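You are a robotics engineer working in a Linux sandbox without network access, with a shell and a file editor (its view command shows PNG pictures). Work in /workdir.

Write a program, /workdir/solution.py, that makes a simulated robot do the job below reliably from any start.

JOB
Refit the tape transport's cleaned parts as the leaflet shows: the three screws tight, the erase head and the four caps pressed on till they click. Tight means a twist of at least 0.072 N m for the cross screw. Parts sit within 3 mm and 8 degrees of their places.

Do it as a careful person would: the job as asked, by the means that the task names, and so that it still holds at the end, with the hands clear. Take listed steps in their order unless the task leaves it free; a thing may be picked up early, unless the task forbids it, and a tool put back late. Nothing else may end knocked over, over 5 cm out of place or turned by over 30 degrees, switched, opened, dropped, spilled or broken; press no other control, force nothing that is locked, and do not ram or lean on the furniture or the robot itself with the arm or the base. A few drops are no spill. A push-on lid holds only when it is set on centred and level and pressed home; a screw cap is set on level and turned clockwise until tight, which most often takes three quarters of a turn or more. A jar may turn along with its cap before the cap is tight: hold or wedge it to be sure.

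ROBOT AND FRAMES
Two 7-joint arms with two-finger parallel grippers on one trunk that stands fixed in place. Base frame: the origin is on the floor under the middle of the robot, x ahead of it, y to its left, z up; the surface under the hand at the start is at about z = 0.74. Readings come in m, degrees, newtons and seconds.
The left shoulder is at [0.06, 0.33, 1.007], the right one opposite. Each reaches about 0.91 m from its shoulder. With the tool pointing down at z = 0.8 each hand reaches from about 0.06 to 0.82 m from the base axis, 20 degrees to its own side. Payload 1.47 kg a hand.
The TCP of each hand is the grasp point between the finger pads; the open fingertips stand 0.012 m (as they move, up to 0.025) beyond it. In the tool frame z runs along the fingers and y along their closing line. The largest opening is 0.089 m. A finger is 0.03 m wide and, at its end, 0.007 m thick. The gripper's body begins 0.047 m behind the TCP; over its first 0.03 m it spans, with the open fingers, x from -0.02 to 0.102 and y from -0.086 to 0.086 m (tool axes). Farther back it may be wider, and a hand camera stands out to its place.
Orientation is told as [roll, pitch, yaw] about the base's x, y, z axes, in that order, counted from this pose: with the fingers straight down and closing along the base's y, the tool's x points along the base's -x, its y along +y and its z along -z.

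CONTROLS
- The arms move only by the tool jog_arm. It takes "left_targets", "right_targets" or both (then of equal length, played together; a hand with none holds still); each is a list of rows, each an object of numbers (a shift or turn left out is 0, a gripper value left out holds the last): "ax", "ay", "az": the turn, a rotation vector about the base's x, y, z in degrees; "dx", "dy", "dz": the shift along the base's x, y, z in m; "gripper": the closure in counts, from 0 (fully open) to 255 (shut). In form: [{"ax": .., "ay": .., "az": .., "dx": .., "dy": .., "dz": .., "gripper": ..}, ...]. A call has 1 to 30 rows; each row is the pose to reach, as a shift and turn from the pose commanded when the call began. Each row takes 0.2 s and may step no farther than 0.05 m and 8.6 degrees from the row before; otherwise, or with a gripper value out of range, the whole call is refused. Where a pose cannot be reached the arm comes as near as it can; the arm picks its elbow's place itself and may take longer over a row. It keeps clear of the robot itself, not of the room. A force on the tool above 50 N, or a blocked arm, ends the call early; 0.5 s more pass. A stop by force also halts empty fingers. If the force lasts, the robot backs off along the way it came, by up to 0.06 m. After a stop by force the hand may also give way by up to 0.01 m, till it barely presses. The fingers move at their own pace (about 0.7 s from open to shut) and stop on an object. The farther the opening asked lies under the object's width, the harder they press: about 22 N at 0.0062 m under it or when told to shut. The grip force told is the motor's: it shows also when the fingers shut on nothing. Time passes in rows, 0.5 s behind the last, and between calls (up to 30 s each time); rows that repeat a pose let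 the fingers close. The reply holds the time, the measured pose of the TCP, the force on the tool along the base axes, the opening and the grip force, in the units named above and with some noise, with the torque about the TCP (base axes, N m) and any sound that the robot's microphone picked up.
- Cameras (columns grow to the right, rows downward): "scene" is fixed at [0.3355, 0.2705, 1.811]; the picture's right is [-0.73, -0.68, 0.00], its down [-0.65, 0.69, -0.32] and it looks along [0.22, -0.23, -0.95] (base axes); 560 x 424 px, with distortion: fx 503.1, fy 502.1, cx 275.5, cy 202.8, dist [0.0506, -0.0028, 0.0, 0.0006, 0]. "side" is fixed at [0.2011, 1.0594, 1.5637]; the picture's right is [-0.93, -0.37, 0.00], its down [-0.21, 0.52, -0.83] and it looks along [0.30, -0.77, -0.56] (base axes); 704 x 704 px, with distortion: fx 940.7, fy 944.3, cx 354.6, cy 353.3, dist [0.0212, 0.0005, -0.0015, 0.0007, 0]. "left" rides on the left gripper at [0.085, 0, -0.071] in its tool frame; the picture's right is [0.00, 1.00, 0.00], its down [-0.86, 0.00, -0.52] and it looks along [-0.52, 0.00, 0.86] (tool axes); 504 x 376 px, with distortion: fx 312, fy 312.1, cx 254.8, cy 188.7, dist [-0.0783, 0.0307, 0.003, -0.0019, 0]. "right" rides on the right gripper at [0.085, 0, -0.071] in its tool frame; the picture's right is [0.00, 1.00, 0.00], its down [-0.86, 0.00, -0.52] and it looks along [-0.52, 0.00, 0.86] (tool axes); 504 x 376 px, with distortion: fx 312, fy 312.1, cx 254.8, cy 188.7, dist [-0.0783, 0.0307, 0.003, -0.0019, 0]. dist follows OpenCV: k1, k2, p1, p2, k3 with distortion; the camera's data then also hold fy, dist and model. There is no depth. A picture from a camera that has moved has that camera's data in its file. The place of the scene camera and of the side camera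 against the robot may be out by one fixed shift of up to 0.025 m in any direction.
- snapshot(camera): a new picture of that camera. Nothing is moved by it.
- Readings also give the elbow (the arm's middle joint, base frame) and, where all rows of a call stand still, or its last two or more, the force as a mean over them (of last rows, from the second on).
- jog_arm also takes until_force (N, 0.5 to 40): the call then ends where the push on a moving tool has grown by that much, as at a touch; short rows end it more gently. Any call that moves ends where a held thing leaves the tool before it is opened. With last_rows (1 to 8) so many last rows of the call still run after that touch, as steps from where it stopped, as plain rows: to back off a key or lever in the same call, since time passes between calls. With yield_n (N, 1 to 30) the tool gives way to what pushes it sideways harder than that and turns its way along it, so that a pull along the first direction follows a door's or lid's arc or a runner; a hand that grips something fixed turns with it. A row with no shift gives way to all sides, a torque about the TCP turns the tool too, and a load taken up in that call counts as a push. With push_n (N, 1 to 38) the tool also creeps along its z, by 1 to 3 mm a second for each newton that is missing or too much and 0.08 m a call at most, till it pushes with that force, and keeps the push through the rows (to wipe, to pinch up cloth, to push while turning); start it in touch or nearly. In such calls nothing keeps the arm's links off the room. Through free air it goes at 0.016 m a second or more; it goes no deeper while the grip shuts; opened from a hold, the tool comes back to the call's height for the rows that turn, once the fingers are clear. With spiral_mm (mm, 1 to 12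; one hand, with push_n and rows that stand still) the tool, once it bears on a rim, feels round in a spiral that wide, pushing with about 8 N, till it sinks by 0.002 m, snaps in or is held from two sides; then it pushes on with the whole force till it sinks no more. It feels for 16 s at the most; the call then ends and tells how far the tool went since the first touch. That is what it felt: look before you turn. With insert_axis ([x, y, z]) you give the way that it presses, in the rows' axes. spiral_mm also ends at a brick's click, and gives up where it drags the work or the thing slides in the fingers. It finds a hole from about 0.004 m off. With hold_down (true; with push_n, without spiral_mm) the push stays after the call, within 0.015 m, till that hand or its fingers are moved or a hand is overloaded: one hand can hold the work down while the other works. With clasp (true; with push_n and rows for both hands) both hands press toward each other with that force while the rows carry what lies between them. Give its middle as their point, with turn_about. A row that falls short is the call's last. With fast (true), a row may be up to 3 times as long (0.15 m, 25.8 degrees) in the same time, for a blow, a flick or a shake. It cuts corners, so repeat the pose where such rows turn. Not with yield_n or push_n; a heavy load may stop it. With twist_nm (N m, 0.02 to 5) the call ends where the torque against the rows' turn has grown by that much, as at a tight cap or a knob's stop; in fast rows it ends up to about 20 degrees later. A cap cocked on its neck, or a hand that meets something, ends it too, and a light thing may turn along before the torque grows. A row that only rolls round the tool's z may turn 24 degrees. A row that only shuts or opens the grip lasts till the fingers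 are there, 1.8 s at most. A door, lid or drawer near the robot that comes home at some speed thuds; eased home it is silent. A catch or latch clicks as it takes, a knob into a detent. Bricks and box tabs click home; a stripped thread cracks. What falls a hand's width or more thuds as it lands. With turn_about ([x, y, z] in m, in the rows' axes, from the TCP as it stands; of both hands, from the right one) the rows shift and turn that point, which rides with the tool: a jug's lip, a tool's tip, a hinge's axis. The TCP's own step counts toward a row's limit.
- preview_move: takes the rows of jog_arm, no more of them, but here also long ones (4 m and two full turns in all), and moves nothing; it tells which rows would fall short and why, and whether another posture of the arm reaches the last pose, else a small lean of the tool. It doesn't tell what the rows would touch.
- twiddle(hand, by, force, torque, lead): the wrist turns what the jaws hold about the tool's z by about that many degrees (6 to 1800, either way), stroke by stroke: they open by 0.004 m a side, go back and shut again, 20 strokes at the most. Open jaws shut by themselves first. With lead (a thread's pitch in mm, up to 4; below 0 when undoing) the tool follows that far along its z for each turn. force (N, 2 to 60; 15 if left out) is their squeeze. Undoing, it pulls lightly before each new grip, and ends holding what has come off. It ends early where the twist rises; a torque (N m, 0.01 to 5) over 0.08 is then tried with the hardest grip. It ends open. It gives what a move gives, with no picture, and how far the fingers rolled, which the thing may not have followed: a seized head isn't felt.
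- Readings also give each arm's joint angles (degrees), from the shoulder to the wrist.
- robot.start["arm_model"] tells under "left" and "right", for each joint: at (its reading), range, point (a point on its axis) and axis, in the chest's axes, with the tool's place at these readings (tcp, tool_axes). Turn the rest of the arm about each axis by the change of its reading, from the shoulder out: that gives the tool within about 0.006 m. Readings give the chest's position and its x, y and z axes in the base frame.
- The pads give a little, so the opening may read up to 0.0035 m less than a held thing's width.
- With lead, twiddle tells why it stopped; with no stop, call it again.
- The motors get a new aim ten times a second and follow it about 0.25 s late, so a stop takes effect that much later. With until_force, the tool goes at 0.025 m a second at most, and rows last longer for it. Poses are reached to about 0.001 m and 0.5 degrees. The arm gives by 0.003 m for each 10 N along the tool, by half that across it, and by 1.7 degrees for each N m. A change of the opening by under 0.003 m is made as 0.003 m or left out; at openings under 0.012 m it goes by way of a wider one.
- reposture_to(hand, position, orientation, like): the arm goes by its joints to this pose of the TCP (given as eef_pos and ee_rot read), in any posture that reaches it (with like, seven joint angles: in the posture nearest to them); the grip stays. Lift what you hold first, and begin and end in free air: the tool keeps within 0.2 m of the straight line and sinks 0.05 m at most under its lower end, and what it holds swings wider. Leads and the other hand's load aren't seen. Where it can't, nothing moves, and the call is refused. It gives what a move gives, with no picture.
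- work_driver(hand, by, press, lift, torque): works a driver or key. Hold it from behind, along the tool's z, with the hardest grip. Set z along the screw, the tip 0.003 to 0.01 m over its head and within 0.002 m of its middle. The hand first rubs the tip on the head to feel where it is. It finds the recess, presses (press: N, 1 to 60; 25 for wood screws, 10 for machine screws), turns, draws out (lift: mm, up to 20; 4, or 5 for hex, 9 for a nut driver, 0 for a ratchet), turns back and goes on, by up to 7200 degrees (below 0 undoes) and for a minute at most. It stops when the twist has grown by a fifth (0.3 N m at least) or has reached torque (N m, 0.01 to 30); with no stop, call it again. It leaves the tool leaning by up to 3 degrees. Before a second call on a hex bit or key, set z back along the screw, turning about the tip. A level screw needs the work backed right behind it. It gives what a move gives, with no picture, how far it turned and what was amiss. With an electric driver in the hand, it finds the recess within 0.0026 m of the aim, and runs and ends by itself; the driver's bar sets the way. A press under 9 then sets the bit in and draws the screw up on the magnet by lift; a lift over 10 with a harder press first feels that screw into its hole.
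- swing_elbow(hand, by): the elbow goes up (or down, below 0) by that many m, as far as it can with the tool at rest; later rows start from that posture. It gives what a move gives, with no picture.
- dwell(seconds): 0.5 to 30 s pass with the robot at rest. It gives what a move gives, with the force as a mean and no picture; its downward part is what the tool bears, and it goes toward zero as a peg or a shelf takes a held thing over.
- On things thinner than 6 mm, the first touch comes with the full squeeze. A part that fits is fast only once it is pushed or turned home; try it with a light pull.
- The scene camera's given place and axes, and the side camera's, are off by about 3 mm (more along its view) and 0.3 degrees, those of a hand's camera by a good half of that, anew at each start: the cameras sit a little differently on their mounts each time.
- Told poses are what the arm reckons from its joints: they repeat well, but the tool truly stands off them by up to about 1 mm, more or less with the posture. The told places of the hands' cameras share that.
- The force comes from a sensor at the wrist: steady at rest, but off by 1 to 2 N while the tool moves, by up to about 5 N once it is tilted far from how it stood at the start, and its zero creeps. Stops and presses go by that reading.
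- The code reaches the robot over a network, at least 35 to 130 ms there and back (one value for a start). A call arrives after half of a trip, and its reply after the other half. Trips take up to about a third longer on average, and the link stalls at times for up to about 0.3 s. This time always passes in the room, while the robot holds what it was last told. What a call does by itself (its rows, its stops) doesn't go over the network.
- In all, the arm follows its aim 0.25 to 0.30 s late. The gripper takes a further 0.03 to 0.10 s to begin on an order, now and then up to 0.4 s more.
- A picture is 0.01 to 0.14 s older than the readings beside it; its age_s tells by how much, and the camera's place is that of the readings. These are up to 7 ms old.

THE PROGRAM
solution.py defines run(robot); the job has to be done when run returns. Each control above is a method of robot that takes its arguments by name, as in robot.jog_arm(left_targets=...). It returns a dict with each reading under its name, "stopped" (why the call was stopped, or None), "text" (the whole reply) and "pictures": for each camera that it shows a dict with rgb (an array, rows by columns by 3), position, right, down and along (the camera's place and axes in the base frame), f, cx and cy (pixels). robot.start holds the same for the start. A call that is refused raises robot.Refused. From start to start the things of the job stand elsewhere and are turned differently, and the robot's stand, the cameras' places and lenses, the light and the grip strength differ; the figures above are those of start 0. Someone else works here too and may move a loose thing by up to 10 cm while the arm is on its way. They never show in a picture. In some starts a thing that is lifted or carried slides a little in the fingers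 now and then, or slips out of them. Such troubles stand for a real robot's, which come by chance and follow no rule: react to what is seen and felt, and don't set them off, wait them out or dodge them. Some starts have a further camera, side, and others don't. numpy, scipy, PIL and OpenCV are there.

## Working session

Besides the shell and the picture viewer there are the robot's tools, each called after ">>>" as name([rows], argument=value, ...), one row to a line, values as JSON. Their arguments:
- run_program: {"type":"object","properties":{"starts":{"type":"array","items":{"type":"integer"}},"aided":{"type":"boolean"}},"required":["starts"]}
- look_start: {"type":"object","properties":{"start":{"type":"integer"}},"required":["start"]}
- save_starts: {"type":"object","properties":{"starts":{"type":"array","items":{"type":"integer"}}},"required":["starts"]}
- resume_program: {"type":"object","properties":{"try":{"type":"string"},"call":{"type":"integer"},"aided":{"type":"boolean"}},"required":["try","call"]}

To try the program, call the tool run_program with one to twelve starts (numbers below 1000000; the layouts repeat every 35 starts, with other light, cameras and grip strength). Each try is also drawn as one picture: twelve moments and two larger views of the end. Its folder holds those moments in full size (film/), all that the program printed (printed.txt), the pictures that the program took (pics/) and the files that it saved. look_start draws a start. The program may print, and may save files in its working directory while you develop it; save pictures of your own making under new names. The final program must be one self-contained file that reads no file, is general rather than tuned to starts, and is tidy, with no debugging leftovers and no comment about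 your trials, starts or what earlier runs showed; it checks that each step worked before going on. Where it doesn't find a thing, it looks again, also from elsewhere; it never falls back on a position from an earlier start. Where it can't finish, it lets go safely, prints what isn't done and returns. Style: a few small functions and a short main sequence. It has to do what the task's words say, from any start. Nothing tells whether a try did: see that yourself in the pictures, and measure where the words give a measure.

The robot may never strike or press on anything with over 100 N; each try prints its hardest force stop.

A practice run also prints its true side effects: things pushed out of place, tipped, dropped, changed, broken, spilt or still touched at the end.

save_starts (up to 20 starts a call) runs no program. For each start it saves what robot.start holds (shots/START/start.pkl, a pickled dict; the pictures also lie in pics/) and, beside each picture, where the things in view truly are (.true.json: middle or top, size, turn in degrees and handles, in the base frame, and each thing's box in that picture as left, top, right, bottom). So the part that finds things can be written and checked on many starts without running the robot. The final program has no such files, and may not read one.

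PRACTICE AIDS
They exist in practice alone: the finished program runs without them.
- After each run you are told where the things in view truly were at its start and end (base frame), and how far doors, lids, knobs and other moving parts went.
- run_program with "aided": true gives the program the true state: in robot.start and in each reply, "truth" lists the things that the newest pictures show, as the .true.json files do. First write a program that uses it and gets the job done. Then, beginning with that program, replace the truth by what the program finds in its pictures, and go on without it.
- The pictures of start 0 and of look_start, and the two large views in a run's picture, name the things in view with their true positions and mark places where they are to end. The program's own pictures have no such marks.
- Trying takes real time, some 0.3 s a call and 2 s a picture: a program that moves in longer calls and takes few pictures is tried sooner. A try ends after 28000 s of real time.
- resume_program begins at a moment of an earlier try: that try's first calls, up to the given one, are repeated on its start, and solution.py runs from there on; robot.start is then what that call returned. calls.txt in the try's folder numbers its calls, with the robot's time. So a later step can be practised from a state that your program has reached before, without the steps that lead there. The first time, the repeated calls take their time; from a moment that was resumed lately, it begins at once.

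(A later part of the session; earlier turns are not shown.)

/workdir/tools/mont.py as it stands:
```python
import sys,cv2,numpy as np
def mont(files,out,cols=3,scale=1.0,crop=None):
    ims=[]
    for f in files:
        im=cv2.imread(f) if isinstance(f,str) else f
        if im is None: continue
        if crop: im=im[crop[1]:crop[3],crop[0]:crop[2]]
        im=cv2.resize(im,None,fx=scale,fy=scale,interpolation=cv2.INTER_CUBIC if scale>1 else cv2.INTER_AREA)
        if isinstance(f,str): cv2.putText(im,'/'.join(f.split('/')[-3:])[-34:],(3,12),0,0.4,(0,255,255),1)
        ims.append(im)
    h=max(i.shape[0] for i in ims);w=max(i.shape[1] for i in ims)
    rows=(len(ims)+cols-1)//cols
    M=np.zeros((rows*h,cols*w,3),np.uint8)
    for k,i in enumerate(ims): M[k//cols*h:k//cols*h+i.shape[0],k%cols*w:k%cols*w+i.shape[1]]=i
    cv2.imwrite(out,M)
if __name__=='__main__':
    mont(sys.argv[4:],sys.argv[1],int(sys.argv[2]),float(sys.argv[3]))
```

View /workdir/v/a.png

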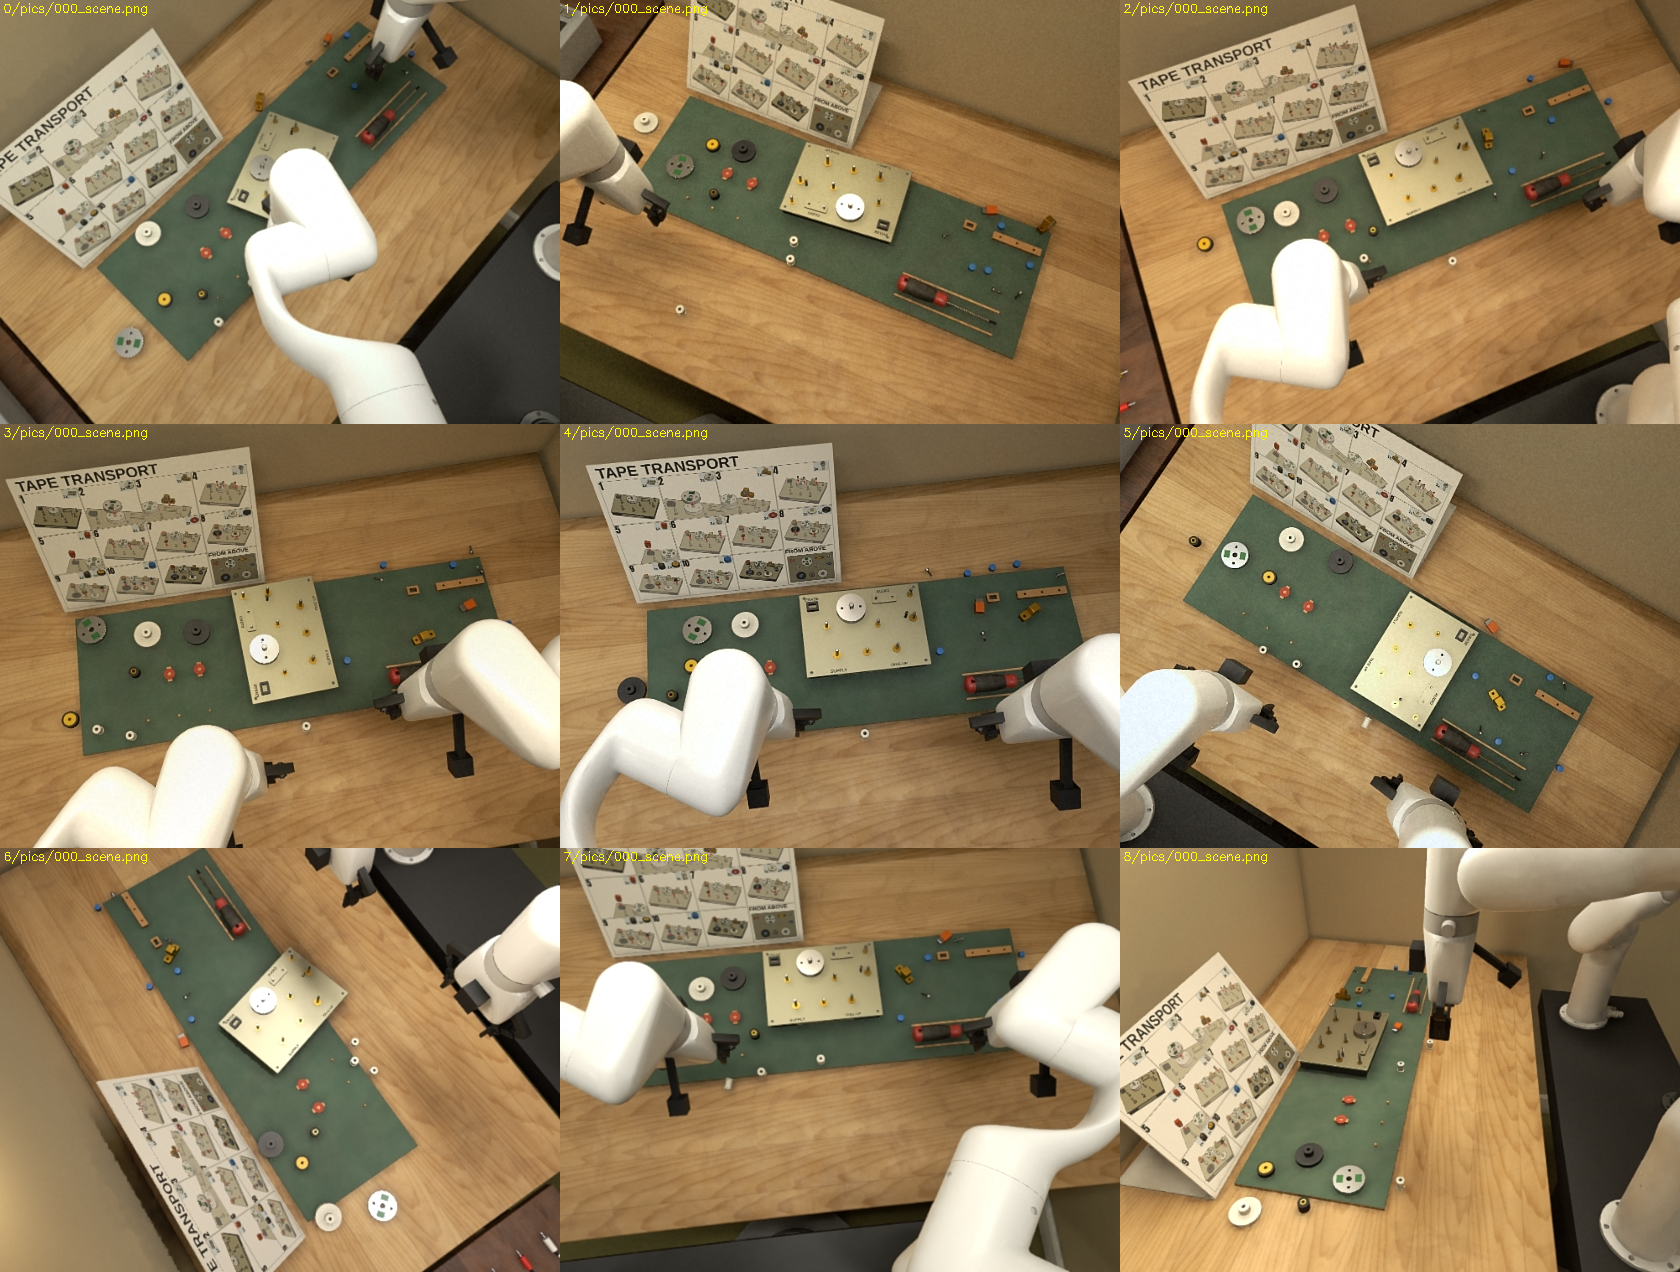

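View /workdir/v/b.png

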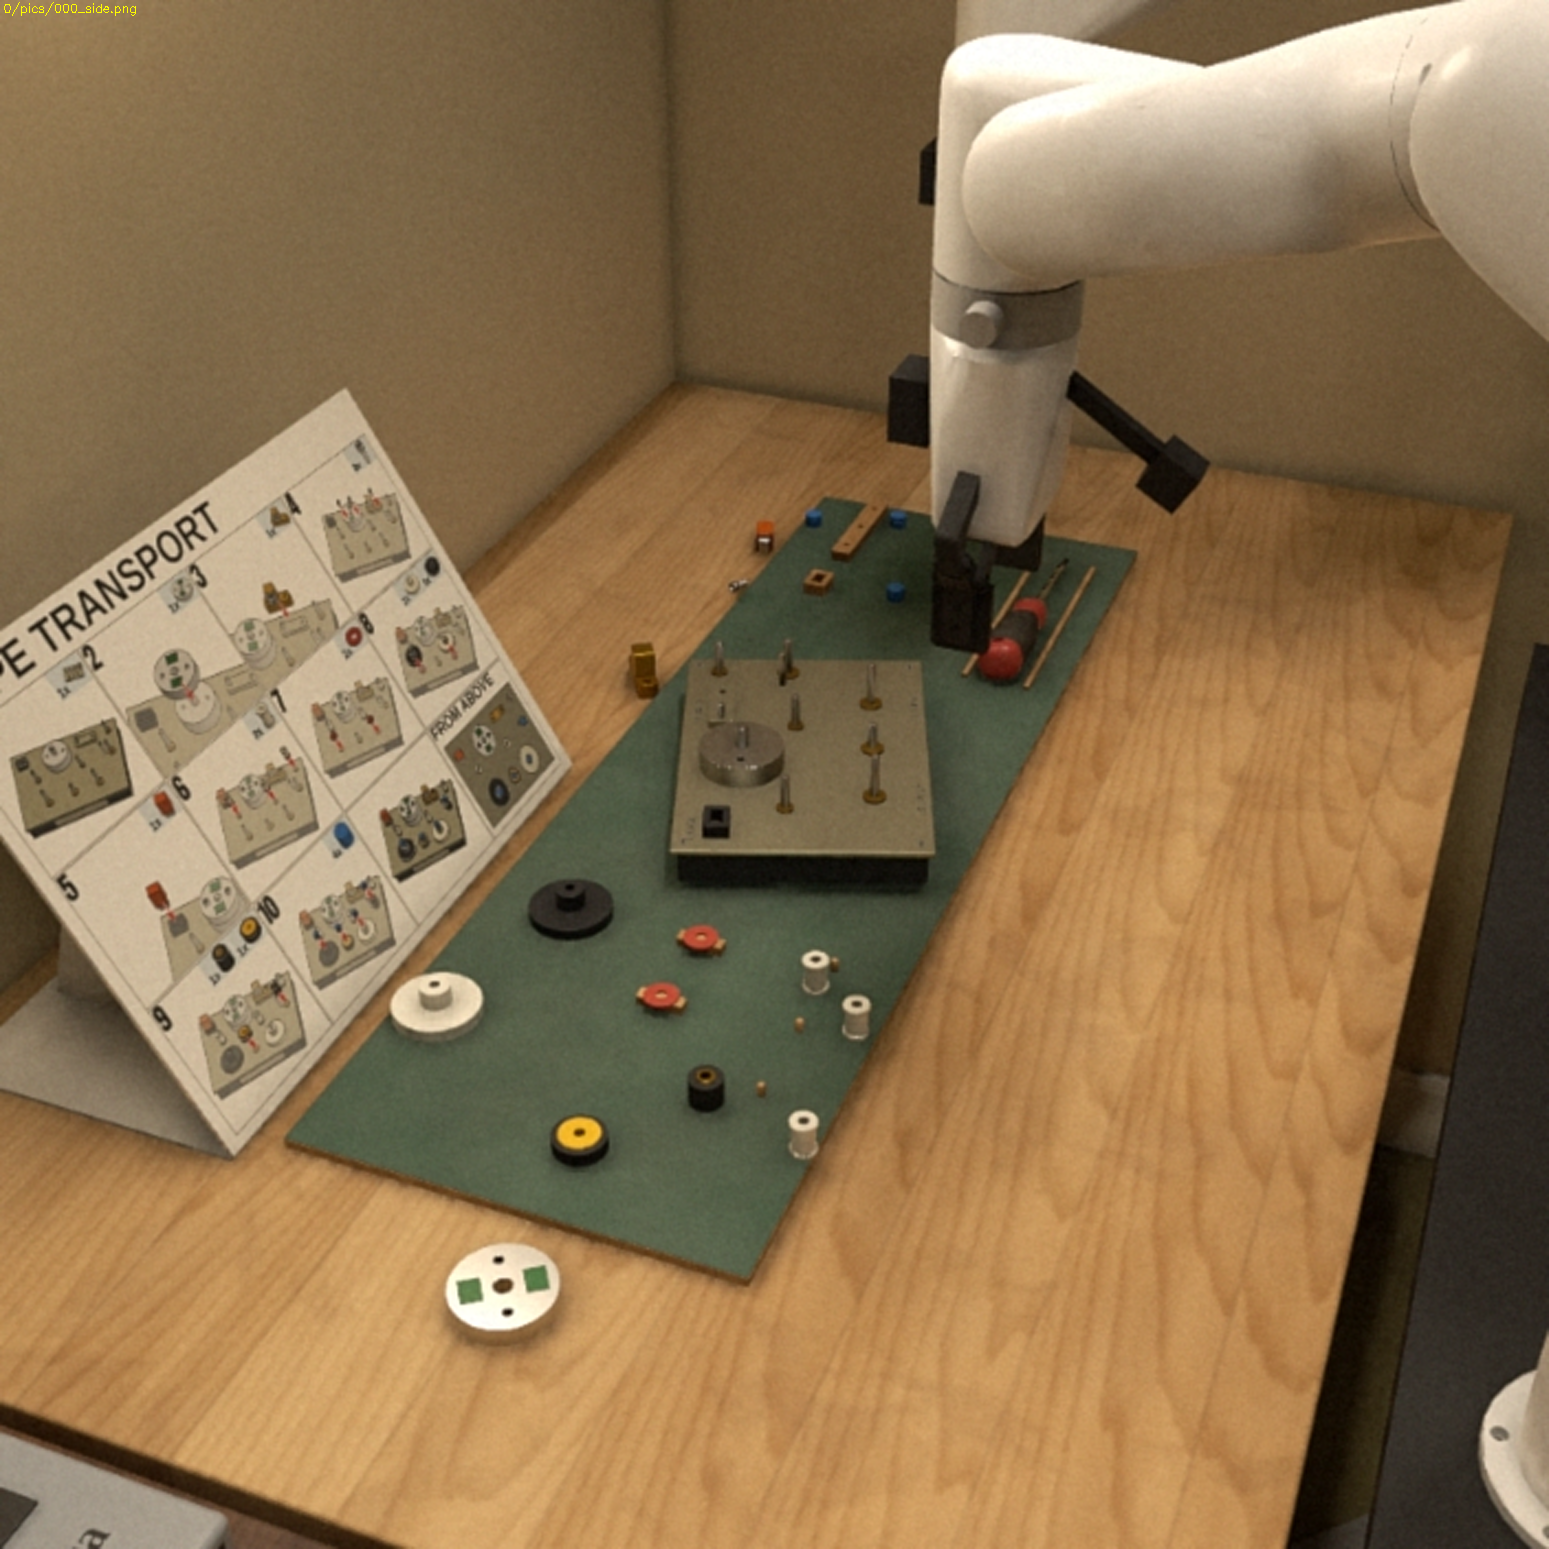

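```bash
cd /workdir; cat > tools/tab.py <<'E'
import json,glob,collections,pickle
D=collections.defaultdict(list)
for s in range(35):
    seen={}
    for f in glob.glob(f'shots/{s}/pics/*.true.json'):
        for t in json.load(open(f))['things']:
            seen[(t['name'],tuple(t['centre']))]=t
    for t in seen.values(): D[t['name']].append((s,t))
import numpy as np
for n,l in D.items():
    c=np.array([t['centre'] for s,t in l])
    print(n,len(l),'x',c[:,0].min(),c[:,0].max(),'y',c[:,1].min(),c[:,1].max(),'z',c[:,2].min(),c[:,2].max(),collections.Counter((tuple(t['size']),t['tilt']) for s,t in l), set(k for s,t in l for k in t))
for s,t in D['tape transport chassis']:
    d=pickle.load(open(f'shots/{s}/start.pkl','rb'))
    print(s,t['centre'],t['yaw'],t['foot_top_z'],d['left_eef_pos'],d['right_eef_pos'],list(d['pictures']),d['pictures']['left']['rgb'].shape,d['pictures']['left']['f'],d['pictures']['right']['f'])
E
python3 tools/tab.py
```

```text
tape transport chassis 35 x 0.556 0.72 y -0.21 0.059 z 0.781 0.781 Counter({((0.24, 0.17, 0.066), 0): 35}) {'centre', 'size', 'box', 'yaw', 'foot_top_z', 'name', 'tilt'}
thrust washer 70 x 0.602 0.663 y 0.01 0.296 z 0.756 0.756 Counter({((0.022, 0.022, 0.002), 0): 70}) {'centre', 'size', 'box', 'yaw', 'foot_top_z', 'name', 'tilt'}
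supply reel table 35 x 0.553 0.742 y -0.051 0.525 z 0.751 0.759 Counter({((0.054, 0.054, 0.022), 0): 35}) {'centre', 'size', 'box', 'yaw', 'foot_top_z', 'name', 'tilt'}
take-up reel table 35 x 0.555 0.779 y 0.051 0.489 z 0.751 0.759 Counter({((0.054, 0.054, 0.022), 0): 31, ((0.054, 0.054, 0.022), 12): 2, ((0.054, 0.054, 0.022), 10): 1, ((0.054, 0.054, 0.022), 16): 1}) {'centre', 'size', 'box', 'yaw', 'foot_top_z', 'name', 'tilt'}
idler wheel 35 x 0.554 0.782 y 0.116 0.527 z 0.746 0.754 Counter({((0.032, 0.032, 0.012), 0): 33, ((0.032, 0.032, 0.012), 25): 1, ((0.032, 0.032, 0.012), 17): 1}) {'centre', 'size', 'box', 'yaw', 'foot_top_z', 'name', 'tilt'}
pinch roller 35 x 0.555 0.753 y -0.01 0.519 z 0.75 0.758 Counter({((0.021, 0.021, 0.02), 0): 35}) {'centre', 'size', 'box', 'yaw', 'foot_top_z', 'name', 'tilt'}
guide roller 105 x 0.338 0.578 y -0.205 0.456 z 0.747 0.759 Counter({((0.016, 0.016, 0.022), 0): 98, ((0.016, 0.016, 0.022), 90): 7}) {'centre', 'size', 'box', 'yaw', 'foot_top_z', 'name', 'tilt'}
head drum 35 x 0.556 0.747 y 0.111 0.523 z 0.746 0.754 Counter({((0.058, 0.058, 0.012), 0): 30, ((0.058, 0.058, 0.012), 11): 2, ((0.058, 0.058, 0.012), 8): 1, ((0.058, 0.058, 0.012), 10): 1, ((0.058, 0.058, 0.012), 12): 1}) {'centre', 'size', 'box', 'yaw', 'foot_top_z', 'name', 'tilt'}
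audio head 35 x 0.548 0.825 y -0.524 -0.015 z 0.756 0.764 Counter({((0.046, 0.016, 0.032), 0): 29, ((0.046, 0.016, 0.032), 15): 3, ((0.046, 0.016, 0.032), 20): 1, ((0.046, 0.016, 0.032), 19): 1, ((0.046, 0.016, 0.032), 12): 1}) {'centre', 'size', 'box', 'yaw', 'foot_top_z', 'name', 'tilt'}
retaining cap 140 x 0.548 0.829 y -0.608 0.021 z 0.745 0.753 Counter({((0.014, 0.014, 0.011), 0): 132, ((0.014, 0.014, 0.011), 180): 4, ((0.014, 0.014, 0.011), 90): 2, ((0.014, 0.014, 0.011), 86): 2}) {'centre', 'size', 'box', 'yaw', 'foot_top_z', 'name', 'tilt'}
0 [0.617, -0.059, 0.781] -69.0 [0.748, 0.813] [0.4526, 0.0957, 1.0173] [0.5615, -0.2838, 1.0108] ['scene', 'right', 'left', 'side'] (376, 504, 3) 312.0 312.0
1 [0.72, -0.118, 0.781] 96.0 [0.748, 0.813] [0.4412, 0.1396, 1.0318] [0.2973, -0.6528, 1.0562] ['scene', 'right', 'left', 'side'] (376, 504, 3) 312.0 312.0
2 [0.663, -0.16, 0.781] -90.0 [0.748, 0.813] [0.4533, 0.0916, 1.02] [0.4406, -0.3929, 1.0136] ['scene', 'right', 'left', 'side'] (376, 504, 3) 312.0 312.0
3 [0.644, 0.005, 0.781] 2.0 [0.748, 0.813] [0.3693, 0.1296, 1.075] [0.4339, -0.1627, 1.0481] ['scene', 'right', 'left', 'side'] (376, 504, 3) 312.0 312.0
4 [0.663, -0.06, 0.781] -90.0 [0.748, 0.813] [0.4461, 0.1234, 1.0424] [0.4051, -0.2239, 1.0957] ['scene', 'right', 'left', 'side'] (376, 504, 3) 312.0 312.0
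5 [0.631, -0.026, 0.781] 180.0 [0.748, 0.813] [0.426, 0.1811, 1.0439] [0.4404, -0.143, 1.0569] ['scene', 'right', 'left', 'side'] (376, 504, 3) 312.0 312.0
6 [0.556, -0.13, 0.781] -164.0 [0.748, 0.814] [0.376, 0.1094, 1.088] [0.4222, -0.1895, 1.0861] ['scene', 'right', 'left', 'side'] (376, 504, 3) 312.0 312.0
7 [0.663, -0.16, 0.781] -90.0 [0.748, 0.813] [0.4589, 0.0588, 1.0147] [0.4258, -0.4239, 1.0692] ['scene', 'right', 'left', 'side'] (376, 504, 3) 312.0 312.0
8 [0.672, -0.068, 0.781] 89.0 [0.748, 0.813] [0.42, 0.1933, 1.0437] [0.2708, -0.5346, 1.0959] ['scene', 'right', 'left', 'side'] (376, 504, 3) 312.0 312.0
9 [0.663, -0.11, 0.781] -90.0 [0.748, 0.813] [0.3877, 0.0537, 1.0486] [0.3886, -0.251, 1.0836] ['scene', 'right', 'left', 'side'] (376, 504, 3) 312.0 312.0
10 [0.663, -0.16, 0.781] -90.0 [0.748, 0.813] [0.4546, 0.0842, 1.03] [0.423, -0.3207, 1.0603] ['scene', 'right', 'left', 'side'] (376, 504, 3) 312.0 312.0
11 [0.663, -0.11, 0.781] -90.0 [0.748, 0.813] [0.3813, 0.0894, 1.0795] [0.421, -0.3285, 1.0765] ['scene', 'right', 'left', 'side'] (376, 504, 3) 312.0 312.0
12 [0.564, -0.001, 0.781] 90.0 [0.748, 0.813] [0.4412, 0.14, 1.0227] [0.4111, -0.2128, 1.0391] ['scene', 'right', 'left', 'side'] (376, 504, 3) 312.0 312.0
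13 [0.583, -0.157, 0.781] 171.0 [0.748, 0.814] [0.3813, 0.0883, 1.0778] [0.4317, -0.2381, 1.0516] ['scene', 'right', 'left', 'side'] (376, 504, 3) 312.0 312.0
14 [0.62, -0.015, 0.781] -67.0 [0.748, 0.813] [0.4319, 0.1659, 1.0162] [0.3661, -0.139, 1.104] ['scene', 'right', 'left', 'side'] (376, 504, 3) 312.0 312.0
15 [0.592, 0.036, 0.781] -180.0 [0.748, 0.813] [0.4294, 0.2476, 1.1017] [0.4231, -0.188, 1.0158] ['scene', 'right', 'left', 'side'] (376, 504, 3) 312.0 312.0
16 [0.604, -0.21, 0.781] -2.0 [0.748, 0.813] [0.4624, -0.0064, 1.0591] [0.4302, -0.4563, 1.0432] ['scene', 'right', 'left', 'side'] (376, 504, 3) 312.0 312.0
17 [0.663, -0.06, 0.781] -90.0 [0.748, 0.813] [0.4355, 0.1574, 1.0313] [0.4183, -0.1968, 1.021] ['scene', 'right', 'left', 'side'] (376, 504, 3) 312.0 312.0
18 [0.594, -0.137, 0.781] 2.0 [0.748, 0.813] [0.3836, 0.0786, 1.0575] [0.4087, -0.217, 1.0974] ['scene', 'right', 'left', 'side'] (376, 504, 3) 312.0 312.0
19 [0.556, -0.076, 0.781] 20.0 [0.748, 0.814] [0.4486, 0.1115, 1.0419] [0.4788, -0.2817, 1.0134] ['scene', 'right', 'left', 'side'] (376, 504, 3) 312.0 312.0
20 [0.713, 0.04, 0.781] -90.0 [0.748, 0.813] [0.4324, 0.1642, 1.0267] [0.4004, -0.2322, 1.094] ['scene', 'right', 'left', 'side'] (376, 504, 3) 312.0 312.0
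21 [0.597, 0.046, 0.781] -14.0 [0.748, 0.813] [0.3433, 0.1867, 1.109] [0.4483, -0.114, 1.0482] ['scene', 'right', 'left', 'side'] (376, 504, 3) 312.0 312.0
22 [0.663, -0.01, 0.781] -90.0 [0.748, 0.813] [0.3869, 0.2545, 1.082] [0.4497, -0.1075, 1.0111] ['scene', 'right', 'left', 'side'] (376, 504, 3) 312.0 312.0
23 [0.691, -0.056, 0.781] -89.0 [0.748, 0.813] [0.4456, 0.1245, 1.0029] [0.4148, -0.2037, 1.0386] ['scene', 'right', 'left', 'side'] (376, 504, 3) 312.0 312.0
24 [0.663, 0.04, 0.781] -90.0 [0.748, 0.813] [0.4428, 0.1344, 1.0156] [0.4359, -0.1562, 1.0414] ['scene', 'right', 'left', 'side'] (376, 504, 3) 312.0 312.0
25 [0.604, -0.012, 0.781] 31.0 [0.748, 0.814] [0.4342, 0.265, 1.0004] [0.4367, -0.154, 1.067] ['scene', 'right', 'left', 'side'] (376, 504, 3) 312.0 312.0
26 [0.644, -0.064, 0.781] 95.0 [0.748, 0.813] [0.365, 0.1419, 1.0957] [0.4262, -0.18, 1.0225] ['scene', 'right', 'left', 'side'] (376, 504, 3) 312.0 312.0
27 [0.663, -0.06, 0.781] -90.0 [0.748, 0.813] [0.433, 0.1631, 1.0066] [0.4328, -0.2545, 1.0669] ['scene', 'right', 'left', 'side'] (376, 504, 3) 312.0 312.0
28 [0.583, 0.059, 0.781] -179.0 [0.748, 0.813] [0.4118, 0.2111, 1.0268] [0.4218, -0.1896, 1.0818] ['scene', 'right', 'left', 'side'] (376, 504, 3) 312.0 312.0
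29 [0.61, -0.142, 0.781] 87.0 [0.748, 0.813] [0.4445, 0.1287, 1.0286] [0.4062, -0.2207, 1.0352] ['scene', 'right', 'left', 'side'] (376, 504, 3) 312.0 312.0
30 [0.568, -0.031, 0.781] -83.0 [0.748, 0.813] [0.4542, 0.0884, 1.0484] [0.4777, -0.2458, 1.0078] ['scene', 'right', 'left', 'side'] (376, 504, 3) 312.0 312.0
31 [0.713, -0.06, 0.781] -90.0 [0.748, 0.813] [0.3693, 0.1302, 1.0819] [0.421, -0.1927, 1.0397] ['scene', 'right', 'left', 'side'] (376, 504, 3) 312.0 312.0
32 [0.663, -0.06, 0.781] -90.0 [0.748, 0.813] [0.4223, 0.1894, 1.0512] [0.4276, -0.2435, 1.0908] ['scene', 'right', 'left', 'side'] (376, 504, 3) 312.0 312.0
33 [0.614, 0.049, 0.781] 93.0 [0.748, 0.813] [0.4663, 0.2269, 1.0088] [0.4153, -0.2025, 1.0255] ['scene', 'right', 'left', 'side'] (376, 504, 3) 312.0 312.0
34 [0.578, -0.025, 0.781] -6.0 [0.748, 0.813] [0.4374, 0.1504, 1.0357] [0.4339, -0.1606, 1.0443] ['scene', 'right', 'left', 'side'] (376, 504, 3) 312.0 312.0
```

```bash
cd /workdir; python3 tools/mont.py v/a.png 4 0.6 shots/{1,2,3,4,5,6,7,8,9,10,11,12}/pics/000_side.png; python3 - <<'E'
import pickle
for s in range(35):
    d=pickle.load(open(f'/workdir/shots/{s}/start.pkl','rb'))
    p=d['pictures']
    print(s,p['scene']['position'],p['scene']['f'],p['scene']['rgb'].shape,p['side']['position'],p['side']['f'],p['side']['rgb'].shape,p['left']['cx'],p['left']['dist'],d['left_joint angles'])
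E
```

```text
0 [0.3355 0.2705 1.811 ] 503.1 (424, 560, 3) [0.2011 1.0594 1.5637] 940.7 (704, 704, 3) 254.8 [-0.0783  0.0307  0.003  -0.0019  0.    ] [27.5, -3.9, 3.2, 113.0, 0.2, 70.9, -149.4]
1 [ 0.2129 -0.3081  1.8878] 583.9 (424, 560, 3) [0.4672 0.561  1.7063] 682.1 (704, 704, 3) 254.8 [-0.0783  0.0307  0.003  -0.0019  0.    ] [40.4, -10.4, -12.7, 117.2, -2.4, 72.9, -151.4]
2 [0.3422 0.0354 1.863 ] 532.6 (424, 560, 3) [0.6131 0.7123 1.3949] 694.4 (704, 704, 3) 254.8 [-0.0783  0.0307  0.003  -0.0019  0.    ] [28.0, -3.5, 3.1, 112.0, 0.2, 71.4, -149.0]
3 [0.325  0.0718 1.8661] 566.8 (424, 560, 3) [0.356  0.8283 1.3805] 745.5 (704, 704, 3) 254.8 [-0.0783  0.0307  0.003  -0.0019  0.    ] [61.1, -23.4, -22.5, 120.1, -8.9, 81.8, -138.5]
4 [0.311  0.0284 1.8734] 583.9 (424, 560, 3) [0.4226 0.864  1.8947] 913.8 (704, 704, 3) 254.8 [-0.0783  0.0307  0.003  -0.0019  0.    ] [52.4, -8.7, -22.5, 113.2, -3.5, 74.8, -148.9]
5 [ 0.5638 -0.0145  1.8663] 516.0 (424, 560, 3) [0.1224 0.7277 1.9619] 940.7 (704, 704, 3) 254.8 [-0.0783  0.0307  0.003  -0.0019  0.    ] [39.4, -16.9, -14.9, 121.0, -4.4, 75.4, -153.8]
6 [0.771  0.1755 1.8575] 515.6 (424, 560, 3) [0.1094 0.595  2.0168] 940.7 (704, 704, 3) 254.8 [-0.0783  0.0307  0.003  -0.0019  0.    ] [60.4, -19.4, -20.9, 115.2, -6.9, 83.1, -138.6]
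7 [ 0.2243 -0.1476  1.8447] 535.8 (424, 560, 3) [0.4446 0.6643 1.9484] 869.9 (704, 704, 3) 254.8 [-0.0783  0.0307  0.003  -0.0019  0.    ] [29.2, 0.9, 5.0, 108.0, -0.1, 71.1, -145.7]
8 [0.3888 0.8014 1.4507] 442.0 (424, 560, 3) [0.8118 1.1356 2.1821] 940.7 (704, 704, 3) 254.8 [-0.0783  0.0307  0.003  -0.0019  0.    ] [38.8, -19.0, -15.3, 122.7, -5.1, 75.7, -154.6]
9 [ 0.3356 -0.0829  1.8519] 551.9 (424, 560, 3) [0.3881 0.5753 1.5834] 688.7 (704, 704, 3) 254.8 [-0.0783  0.0307  0.003  -0.0019  0.    ] [32.7, -9.8, 6.8, 114.0, 1.3, 75.9, -140.8]
10 [0.8438 0.6261 1.5141] 470.0 (424, 560, 3) [0.2906 0.4612 1.7423] 709.9 (704, 704, 3) 254.8 [-0.0783  0.0307  0.003  -0.0019  0.    ] [28.8, -2.6, 3.1, 109.5, 0.1, 73.2, -148.2]
11 [0.1409 0.6885 1.395 ] 541.0 (424, 560, 3) [0.6945 0.4839 1.6782] 643.0 (704, 704, 3) 254.8 [-0.0783  0.0307  0.003  -0.0019  0.    ] [49.6, -15.3, -10.9, 114.0, -2.9, 81.1, -140.5]
12 [0.1646 0.815  1.4687] 537.3 (424, 560, 3) [0.8249 0.8089 1.4683] 748.7 (704, 704, 3) 254.8 [-0.0783  0.0307  0.003  -0.0019  0.    ] [76.3, -14.6, -44.9, 118.2, -10.7, 72.6, -144.4]
13 [ 0.3204 -0.2453  1.8406] 551.8 (424, 560, 3) [0.2527 0.9681 1.6536] 940.7 (704, 704, 3) 254.8 [-0.0783  0.0307  0.003  -0.0019  0.    ] [49.5, -15.1, -10.7, 114.1, -2.8, 80.8, -140.4]
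14 [0.3108 0.2828 1.7914] 479.8 (424, 560, 3) [0.5447 0.813  1.4527] 678.9 (704, 704, 3) 254.8 [-0.0783  0.0307  0.003  -0.0019  0.    ] [39.3, -14.1, -14.0, 123.1, -3.6, 70.6, -153.0]
15 [ 0.4621 -0.033   1.8879] 521.1 (424, 560, 3) [0.2979 0.9301 1.2818] 690.8 (704, 704, 3) 254.8 [-0.0783  0.0307  0.003  -0.0019  0.    ] [60.9, -25.3, -37.2, 113.4, -15.0, 87.3, -152.9]
16 [ 0.2913 -0.3901  1.843 ] 527.7 (424, 560, 3) [0.3887 0.6935 1.4093] 684.5 (704, 704, 3) 254.8 [-0.0783  0.0307  0.003  -0.0019  0.    ] [25.2, 9.4, 16.3, 90.8, -2.6, 80.2, -138.2]
17 [0.2208 0.8685 1.1939] 514.8 (424, 560, 3) [0.8062 0.5079 1.6664] 636.3 (704, 704, 3) 254.8 [-0.0783  0.0307  0.003  -0.0019  0.    ] [39.9, -12.9, -13.7, 119.5, -3.2, 73.2, -152.4]
18 [ 0.8212 -0.0436  1.8925] 514.9 (424, 560, 3) [0.3255 0.645  1.6702] 661.6 (704, 704, 3) 254.8 [-0.0783  0.0307  0.003  -0.0019  0.    ] [39.8, -13.5, -1.7, 116.2, -0.4, 77.3, -141.7]
19 [0.0247 0.7515 1.1618] 583.9 (424, 560, 3) [0.8101 0.5637 1.5955] 693.9 (704, 704, 3) 254.8 [-0.0783  0.0307  0.003  -0.0019  0.    ] [33.1, -6.4, -3.5, 111.6, -0.4, 74.8, -150.3]
20 [0.2489 0.292  1.8462] 573.0 (424, 560, 3) [0.5384 1.1019 1.7916] 916.1 (704, 704, 3) 254.8 [-0.0783  0.0307  0.003  -0.0019  0.    ] [39.6, -14.0, -14.0, 121.3, -3.5, 72.4, -152.9]
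21 [0.7801 0.159  1.848 ] 506.0 (424, 560, 3) [0.2453 0.813  1.4628] 791.1 (704, 704, 3) 254.8 [-0.0783  0.0307  0.003  -0.0019  0.    ] [58.4, -33.6, -21.7, 121.3, -11.8, 90.3, -140.0]
22 [ 0.247  -0.0689  1.8368] 523.2 (424, 560, 3) [0.372  0.6246 1.6553] 727.8 (704, 704, 3) 254.8 [-0.0783  0.0307  0.003  -0.0019  0.    ] [82.3, -47.2, -44.3, 122.1, -31.0, 94.6, -134.0]
23 [ 0.2766 -0.1265  1.8372] 573.9 (424, 560, 3) [0.3903 0.4985 1.7066] 644.9 (704, 704, 3) 254.8 [-0.0783  0.0307  0.003  -0.0019  0.    ] [51.2, -8.1, -21.9, 119.1, -3.2, 68.4, -149.3]
24 [-0.1264  0.7046  1.4365] 583.9 (424, 560, 3) [0.4953 1.118  1.7719] 896.7 (704, 704, 3) 254.8 [-0.0783  0.0307  0.003  -0.0019  0.    ] [51.8, -10.0, -23.0, 118.7, -4.1, 70.5, -149.5]
25 [0.2927 0.1556 1.8626] 565.5 (424, 560, 3) [0.4095 0.7404 1.5742] 757.0 (704, 704, 3) 254.8 [-0.0783  0.0307  0.003  -0.0019  0.    ] [75.9, -35.4, -53.7, 128.7, -28.9, 75.9, -145.0]
26 [0.4533 0.0678 1.903 ] 565.5 (424, 560, 3) [0.3712 0.7767 1.459 ] 747.3 (704, 704, 3) 254.8 [-0.0783  0.0307  0.003  -0.0019  0.    ] [61.2, -25.4, -22.6, 118.1, -9.5, 85.6, -138.7]
27 [ 0.301  -0.033   1.8568] 582.4 (424, 560, 3) [0.5811 0.809  1.4151] 711.6 (704, 704, 3) 254.8 [-0.0783  0.0307  0.003  -0.0019  0.    ] [39.4, -13.4, -14.0, 124.1, -3.4, 68.9, -153.0]
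28 [0.2944 0.311  1.8569] 523.8 (424, 560, 3) [0.2262 1.0272 1.8123] 940.7 (704, 704, 3) 254.8 [-0.0783  0.0307  0.003  -0.0019  0.    ] [37.9, -21.7, -16.3, 127.7, -6.3, 73.3, -155.6]
29 [0.3585 0.6696 1.5509] 501.9 (424, 560, 3) [0.8365 1.2095 2.0114] 940.7 (704, 704, 3) 254.8 [-0.0783  0.0307  0.003  -0.0019  0.    ] [52.5, -9.4, -23.1, 116.0, -3.8, 72.6, -149.1]
30 [0.2897 0.1825 1.9081] 546.1 (424, 560, 3) [0.4386 0.977  1.8764] 932.2 (704, 704, 3) 254.8 [-0.0783  0.0307  0.003  -0.0019  0.    ] [28.8, -3.4, 2.6, 107.3, 0.1, 76.0, -148.6]
31 [0.254 0.75  1.419] 501.8 (424, 560, 3) [0.0452 1.2969 1.8973] 940.7 (704, 704, 3) 254.8 [-0.0783  0.0307  0.003  -0.0019  0.    ] [61.1, -23.5, -22.4, 119.1, -8.8, 82.8, -138.5]
32 [0.0632 0.7198 1.2394] 583.9 (424, 560, 3) [0.6867 0.956  1.733 ] 910.7 (704, 704, 3) 254.8 [-0.0783  0.0307  0.003  -0.0019  0.    ] [38.8, -18.3, -15.0, 121.0, -4.8, 76.7, -154.4]
33 [0.4926 1.1971 1.631 ] 583.9 (424, 560, 3) [0.1086 0.9054 1.257 ] 680.0 (704, 704, 3) 254.8 [-0.0783  0.0307  0.003  -0.0019  0.    ] [78.1, -21.6, -56.0, 121.2, -18.7, 72.1, -149.9]
34 [0.383  0.824  1.4025] 472.4 (424, 560, 3) [0.8367 0.4804 1.6779] 595.0 (704, 704, 3) 254.8 [-0.0783  0.0307  0.003  -0.0019  0.    ] [40.1, -12.0, -13.3, 118.0, -2.7, 73.8, -152.1]
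```

View /workdir/v/a.png

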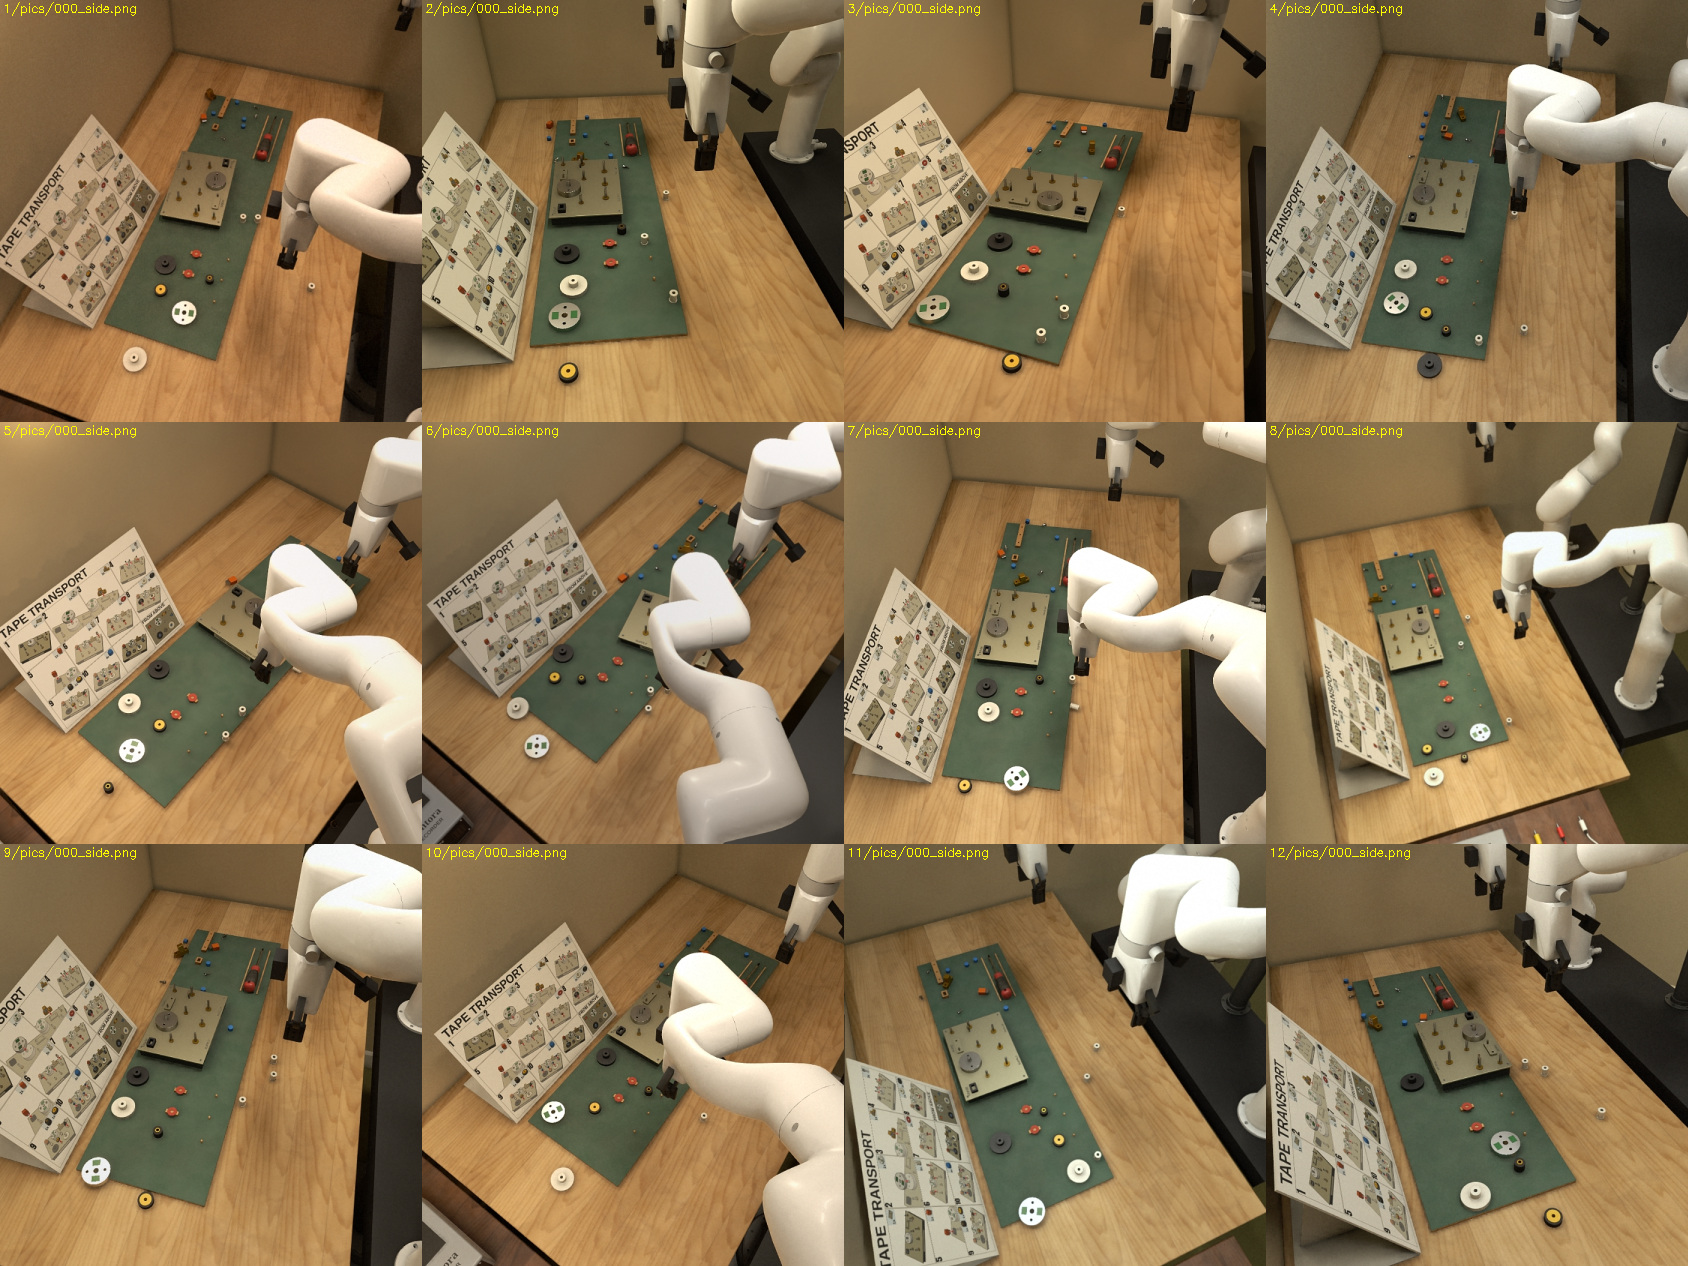

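```bash
cd /workdir; cat > tools/base.py <<'E'
import numpy as np, cv2, pickle, time
from scipy.spatial.transform import Rotation as Rot
R0=np.diag([-1.,1.,-1.])
def rot(roll=0,pitch=0,yaw=0): return Rot.from_euler('xyz',[roll,pitch,yaw],degrees=True).as_matrix()@R0
class Arm:
    def __init__(s,robot,name,st): s.robot,s.name,s.st=robot,name,st
    def get(s,k): return s.st['r'][s.name+'_'+k]
    @property
    def p(s): return np.array(s.get('eef_pos'))
    @property
    def R(s): return rot(*s.get('ee_rot'))
    def jog(s,rows,**k):
        s.st['r']=s.robot.jog_arm(**{s.name+'_targets':rows},**k); return s.st['r']
    def go(s,p=None,R=None,g=None,step=.04,hold=0,**k):
        d=np.zeros(3) if p is None else np.array(p)-s.p
        w=np.zeros(3) if R is None else Rot.from_matrix(R@s.R.T).as_rotvec(degrees=True)
        n=int(max(1,np.ceil(np.linalg.norm(d)/step),np.ceil(np.linalg.norm(w)/8)))
        rows=[]
        for i in list(range(1,n+1))+[n]*hold:
            r=dict(zip(['dx','dy','dz','ax','ay','az'],[float(x) for x in np.r_[d,w]*i/n]))
            if g is not None: r['gripper']=g
            rows.append(r)
        return s.jog(rows,**k)
N=[0]
def snap(robot,cam,tag=''):
    r=robot.snapshot(camera=cam); p=r['pictures'][cam]
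    pickle.dump({k:v for k,v in r.items()},open(f'snap_{N[0]:03d}_{tag}.pkl','wb')); N[0]+=1
    return p
E
cat > ex1.py <<'E'
def run(robot):
    st={'r':robot.start}; L=Arm(robot,'left',st); Rr=Arm(robot,'right',st)
    t=time.time()
    r=L.go([.6,.2,1.05],rot(0,-25,0)); print(r['text']); print(list(r), list(r.get('pictures',{})),time.time()-t)
    snap(robot,'left','all')
    for y in (.07,.2,.32):
        for x,z in ((.775,.92),(.735,.845)):
            r=L.go([x,y,z],rot(0,-25,0),g=0); print(L.p,r['stopped']); snap(robot,'left','leaf')
    L.go([.6,.3,1.0],rot())
    for x,y in ((.64,-.06),(.58,-.1),(.58,0)):
        Rr.go([x,y,.88],rot()); snap(robot,'right','ch')
    for x,y in ((.6,-.45),(.68,-.45),(.76,-.4),(.76,-.3),(.76,-.16),(.55,-.35)):
        Rr.go([x,y,.88],rot());Rr.go([x,y,.81],rot()); snap(robot,'right','parts');Rr.go([x,y,.88],rot())
    for x,y in ((.6,.42),(.6,.16),(.52,.2),(.68,.2)):
        L.go([x,y,.88],rot());L.go([x,y,.81],rot()); snap(robot,'left','parts');L.go([x,y,.88],rot())
    print(time.time()-t)
E
cat tools/base.py ex1.py > solution.py
python3 - <<'E'
import pickle,numpy as np,cv2
d=pickle.load(open('/workdir/shots/0/start.pkl','rb'))['pictures']
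def ray(p,uv):
    K=np.array([[p['f'],0,p['cx']],[0,p['fy'],p['cy']],[0,0,1]])
    x=cv2.undistortPoints(np.array([[uv]],float),K,p['dist'])[0,0]
    return p['position'],x[0]*p['right']+x[1]*p['down']+p['along']
def tri(rs):
    A=0;b=0
    for o,v in rs:
        v=v/np.linalg.norm(v);M=np.eye(3)-np.outer(v,v);A=A+M;b=b+M@o
    return np.linalg.solve(A,b)
for a,b in (((153,29),(157,177)),((223,137),(260,349)),((83,268),(106,526))):
    print(tri([ray(d['scene'],a),ray(d['side'],b)]))
E
```

```text
[ 0.93288373 -0.02348397  1.00747409]
[ 0.78655414 -0.02797699  0.74284349]
[0.78428791 0.39504509 0.74751844]
```

```bash
cd /workdir; cat > ex1.py <<'E'
def run(robot):
    st={'r':robot.start}; L=Arm(robot,'left',st); Rr=Arm(robot,'right',st)
    t=time.time()
    R=rot(0,-30,0); n=np.array([-.87,0,.49]); c=R@np.array([.085,0,-.071])
    r=L.go(np.array([.85,.185,.86])+.32*n-c,R); print(r['text']); print(list(r), list(r.get('pictures',{})),time.time()-t)
    snap(robot,'left','all')
    for y in (.08,.185,.29):
        for z in (.90,.80):
            r=L.go(np.array([.785+(z-.743)*.557,y,z])+.16*n-c,R); print(L.p,r['stopped']); snap(robot,'left','leaf')
    L.go([.6,.3,1.0],rot())
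    for x,y in ((.64,-.06),(.58,-.1),(.58,0)):
        Rr.go([x,y,.88],rot()); snap(robot,'right','ch')
    for x,y in ((.6,-.45),(.68,-.45),(.76,-.4),(.76,-.3),(.77,-.18),(.55,-.35)):
        Rr.go([x,y,.88],rot());Rr.go([x,y,.81],rot()); snap(robot,'right','parts');Rr.go([x,y,.88],rot())
    for x,y in ((.6,.42),(.6,.16),(.52,.2),(.68,.2)):
        L.go([x,y,.88],rot());L.go([x,y,.81],rot()); snap(robot,'left','parts');L.go([x,y,.88],rot())
    print(time.time()-t)
E
cat tools/base.py ex1.py > solution.py
```

```text
(no output)
```

>>> run_program(starts=[0], aided=true)

```text
start 0: the program ran to its end; ended at 64 s after 61 calls; force stops 0; side effects: none; picture: runs/003_start0/film.png
truly, at the start (base frame, m): tape transport chassis middle [0.617, -0.059, 0.781], turned -69.0 degrees; thrust washer middle [0.613, 0.13, 0.756], turned -90.0 degrees; supply reel table middle [0.703, 0.13, 0.759], turned -90.0 degrees; thrust washer middle [0.613, 0.19, 0.756], turned -90.0 degrees; take-up reel table middle [0.735, 0.245, 0.759], turned -172.0 degrees; idler wheel middle [0.605, 0.317, 0.754], turned -103.0 degrees; pinch roller middle [0.555, 0.257, 0.758], turned -121.0 degrees; guide roller middle [0.496, 0.17, 0.759], turned 86.0 degrees; guide roller middle [0.533, 0.14, 0.759], turned -141.0 degrees; guide roller middle [0.49, 0.273, 0.759], turned 42.0 degrees; head drum middle [0.596, 0.424, 0.746], turned 125.0 degrees; audio head middle [0.784, -0.156, 0.756], turned -55.0 degrees; retaining cap middle [0.684, -0.458, 0.753], turned 41.0 degrees; retaining cap middle [0.752, -0.434, 0.753], turned -28.0 degrees; retaining cap middle [0.645, -0.337, 0.753], turned 158.0 degrees; retaining cap middle [0.603, -0.504, 0.745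], turned -23.0 degrees
truly, at the end (base frame, m): tape transport chassis middle [0.617, -0.059, 0.781], turned -69.0 degrees; thrust washer middle [0.613, 0.13, 0.756], turned -90.0 degrees; supply reel table middle [0.703, 0.13, 0.759], turned -90.0 degrees; thrust washer middle [0.613, 0.19, 0.756], turned -90.0 degrees; take-up reel table middle [0.735, 0.245, 0.759], turned -172.0 degrees; idler wheel middle [0.605, 0.317, 0.754], turned -103.0 degrees; pinch roller middle [0.555, 0.257, 0.758], turned -121.0 degrees; guide roller middle [0.496, 0.17, 0.759], turned 86.0 degrees; guide roller middle [0.533, 0.14, 0.759], turned -141.0 degrees; guide roller middle [0.49, 0.273, 0.759], turned 42.0 degrees; head drum middle [0.596, 0.424, 0.746], turned 125.0 degrees; audio head middle [0.784, -0.156, 0.756], turned -55.0 degrees; retaining cap middle [0.684, -0.458, 0.753], turned 41.0 degrees; retaining cap middle [0.752, -0.434, 0.753], turned -28.0 degrees; retaining cap middle [0.645, -0.337, 0.753], turned 158.0 degrees; retaining cap middle [0.603, -0.504, 0.745], turned -23.0 degrees
t: 2.1
left_eef_pos: [0.6803, 0.1853, 0.9979]
left_ee_rot: [0.1, -30.0, 0.0]
left_contact_force: [-0.2, -0.2, -0.3]
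left_wrist_torque: [-0.02, -0.03, 0.01]
left_width: 0.0888
left_finger_force: 0.0
left_joint angles: [18.2, 12.8, -3.9, 107.2, -12.4, 31.5, -156.4]
left_elbow: [0.171, 0.2969, 1.2809]
right_eef_pos: [0.5616, -0.2837, 1.0107]
right_ee_rot: [0.0, 0.0, 0.0]
right_contact_force: [-0.1, -0.1, 0.0]
right_wrist_torque: [0.02, -0.01, 0.0]
right_width: 0.0888
right_finger_force: 0.0
right_joint angles: [113.6, -37.6, -87.4, 101.3, -38.0, 82.6, -147.5]
right_elbow: [0.1791, -0.471, 1.241]
left joints allow a turn about the tool's z of: [20.0, -360.0]
chest position: [0.0, 0.0, 1.0069]
chest axes: [[1.0, 0.0, 0.0], [0.0, 1.0, 0.0], [0.0, 0.0, 1.0]]
['stopped', 'text', 't', 'left_eef_pos', 'left_ee_rot', 'left_contact_force', 'left_wrist_torque', 'left_width', 'left_finger_force', 'left_joint angles', 'left_elbow', 'right_eef_pos', 'right_ee_rot', 'right_contact_force', 'right_wrist_torque', 'right_width', 'right_finger_force', 'right_joint angles', 'right_elbow', "left joints allow a turn about the tool's z of", 'chest position', 'chest axes', 'truth', 'pictures'] [] 2.283859968185425
[0.841  0.081  0.9572] None
[0.7881 0.0789 0.8615] None
[0.8422 0.1845 0.9589] None
[0.7882 0.185  0.8615] None
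[0.8419 0.2901 0.9585] None
[0.7866 0.2895 0.8591] None
103.12800097465515
```

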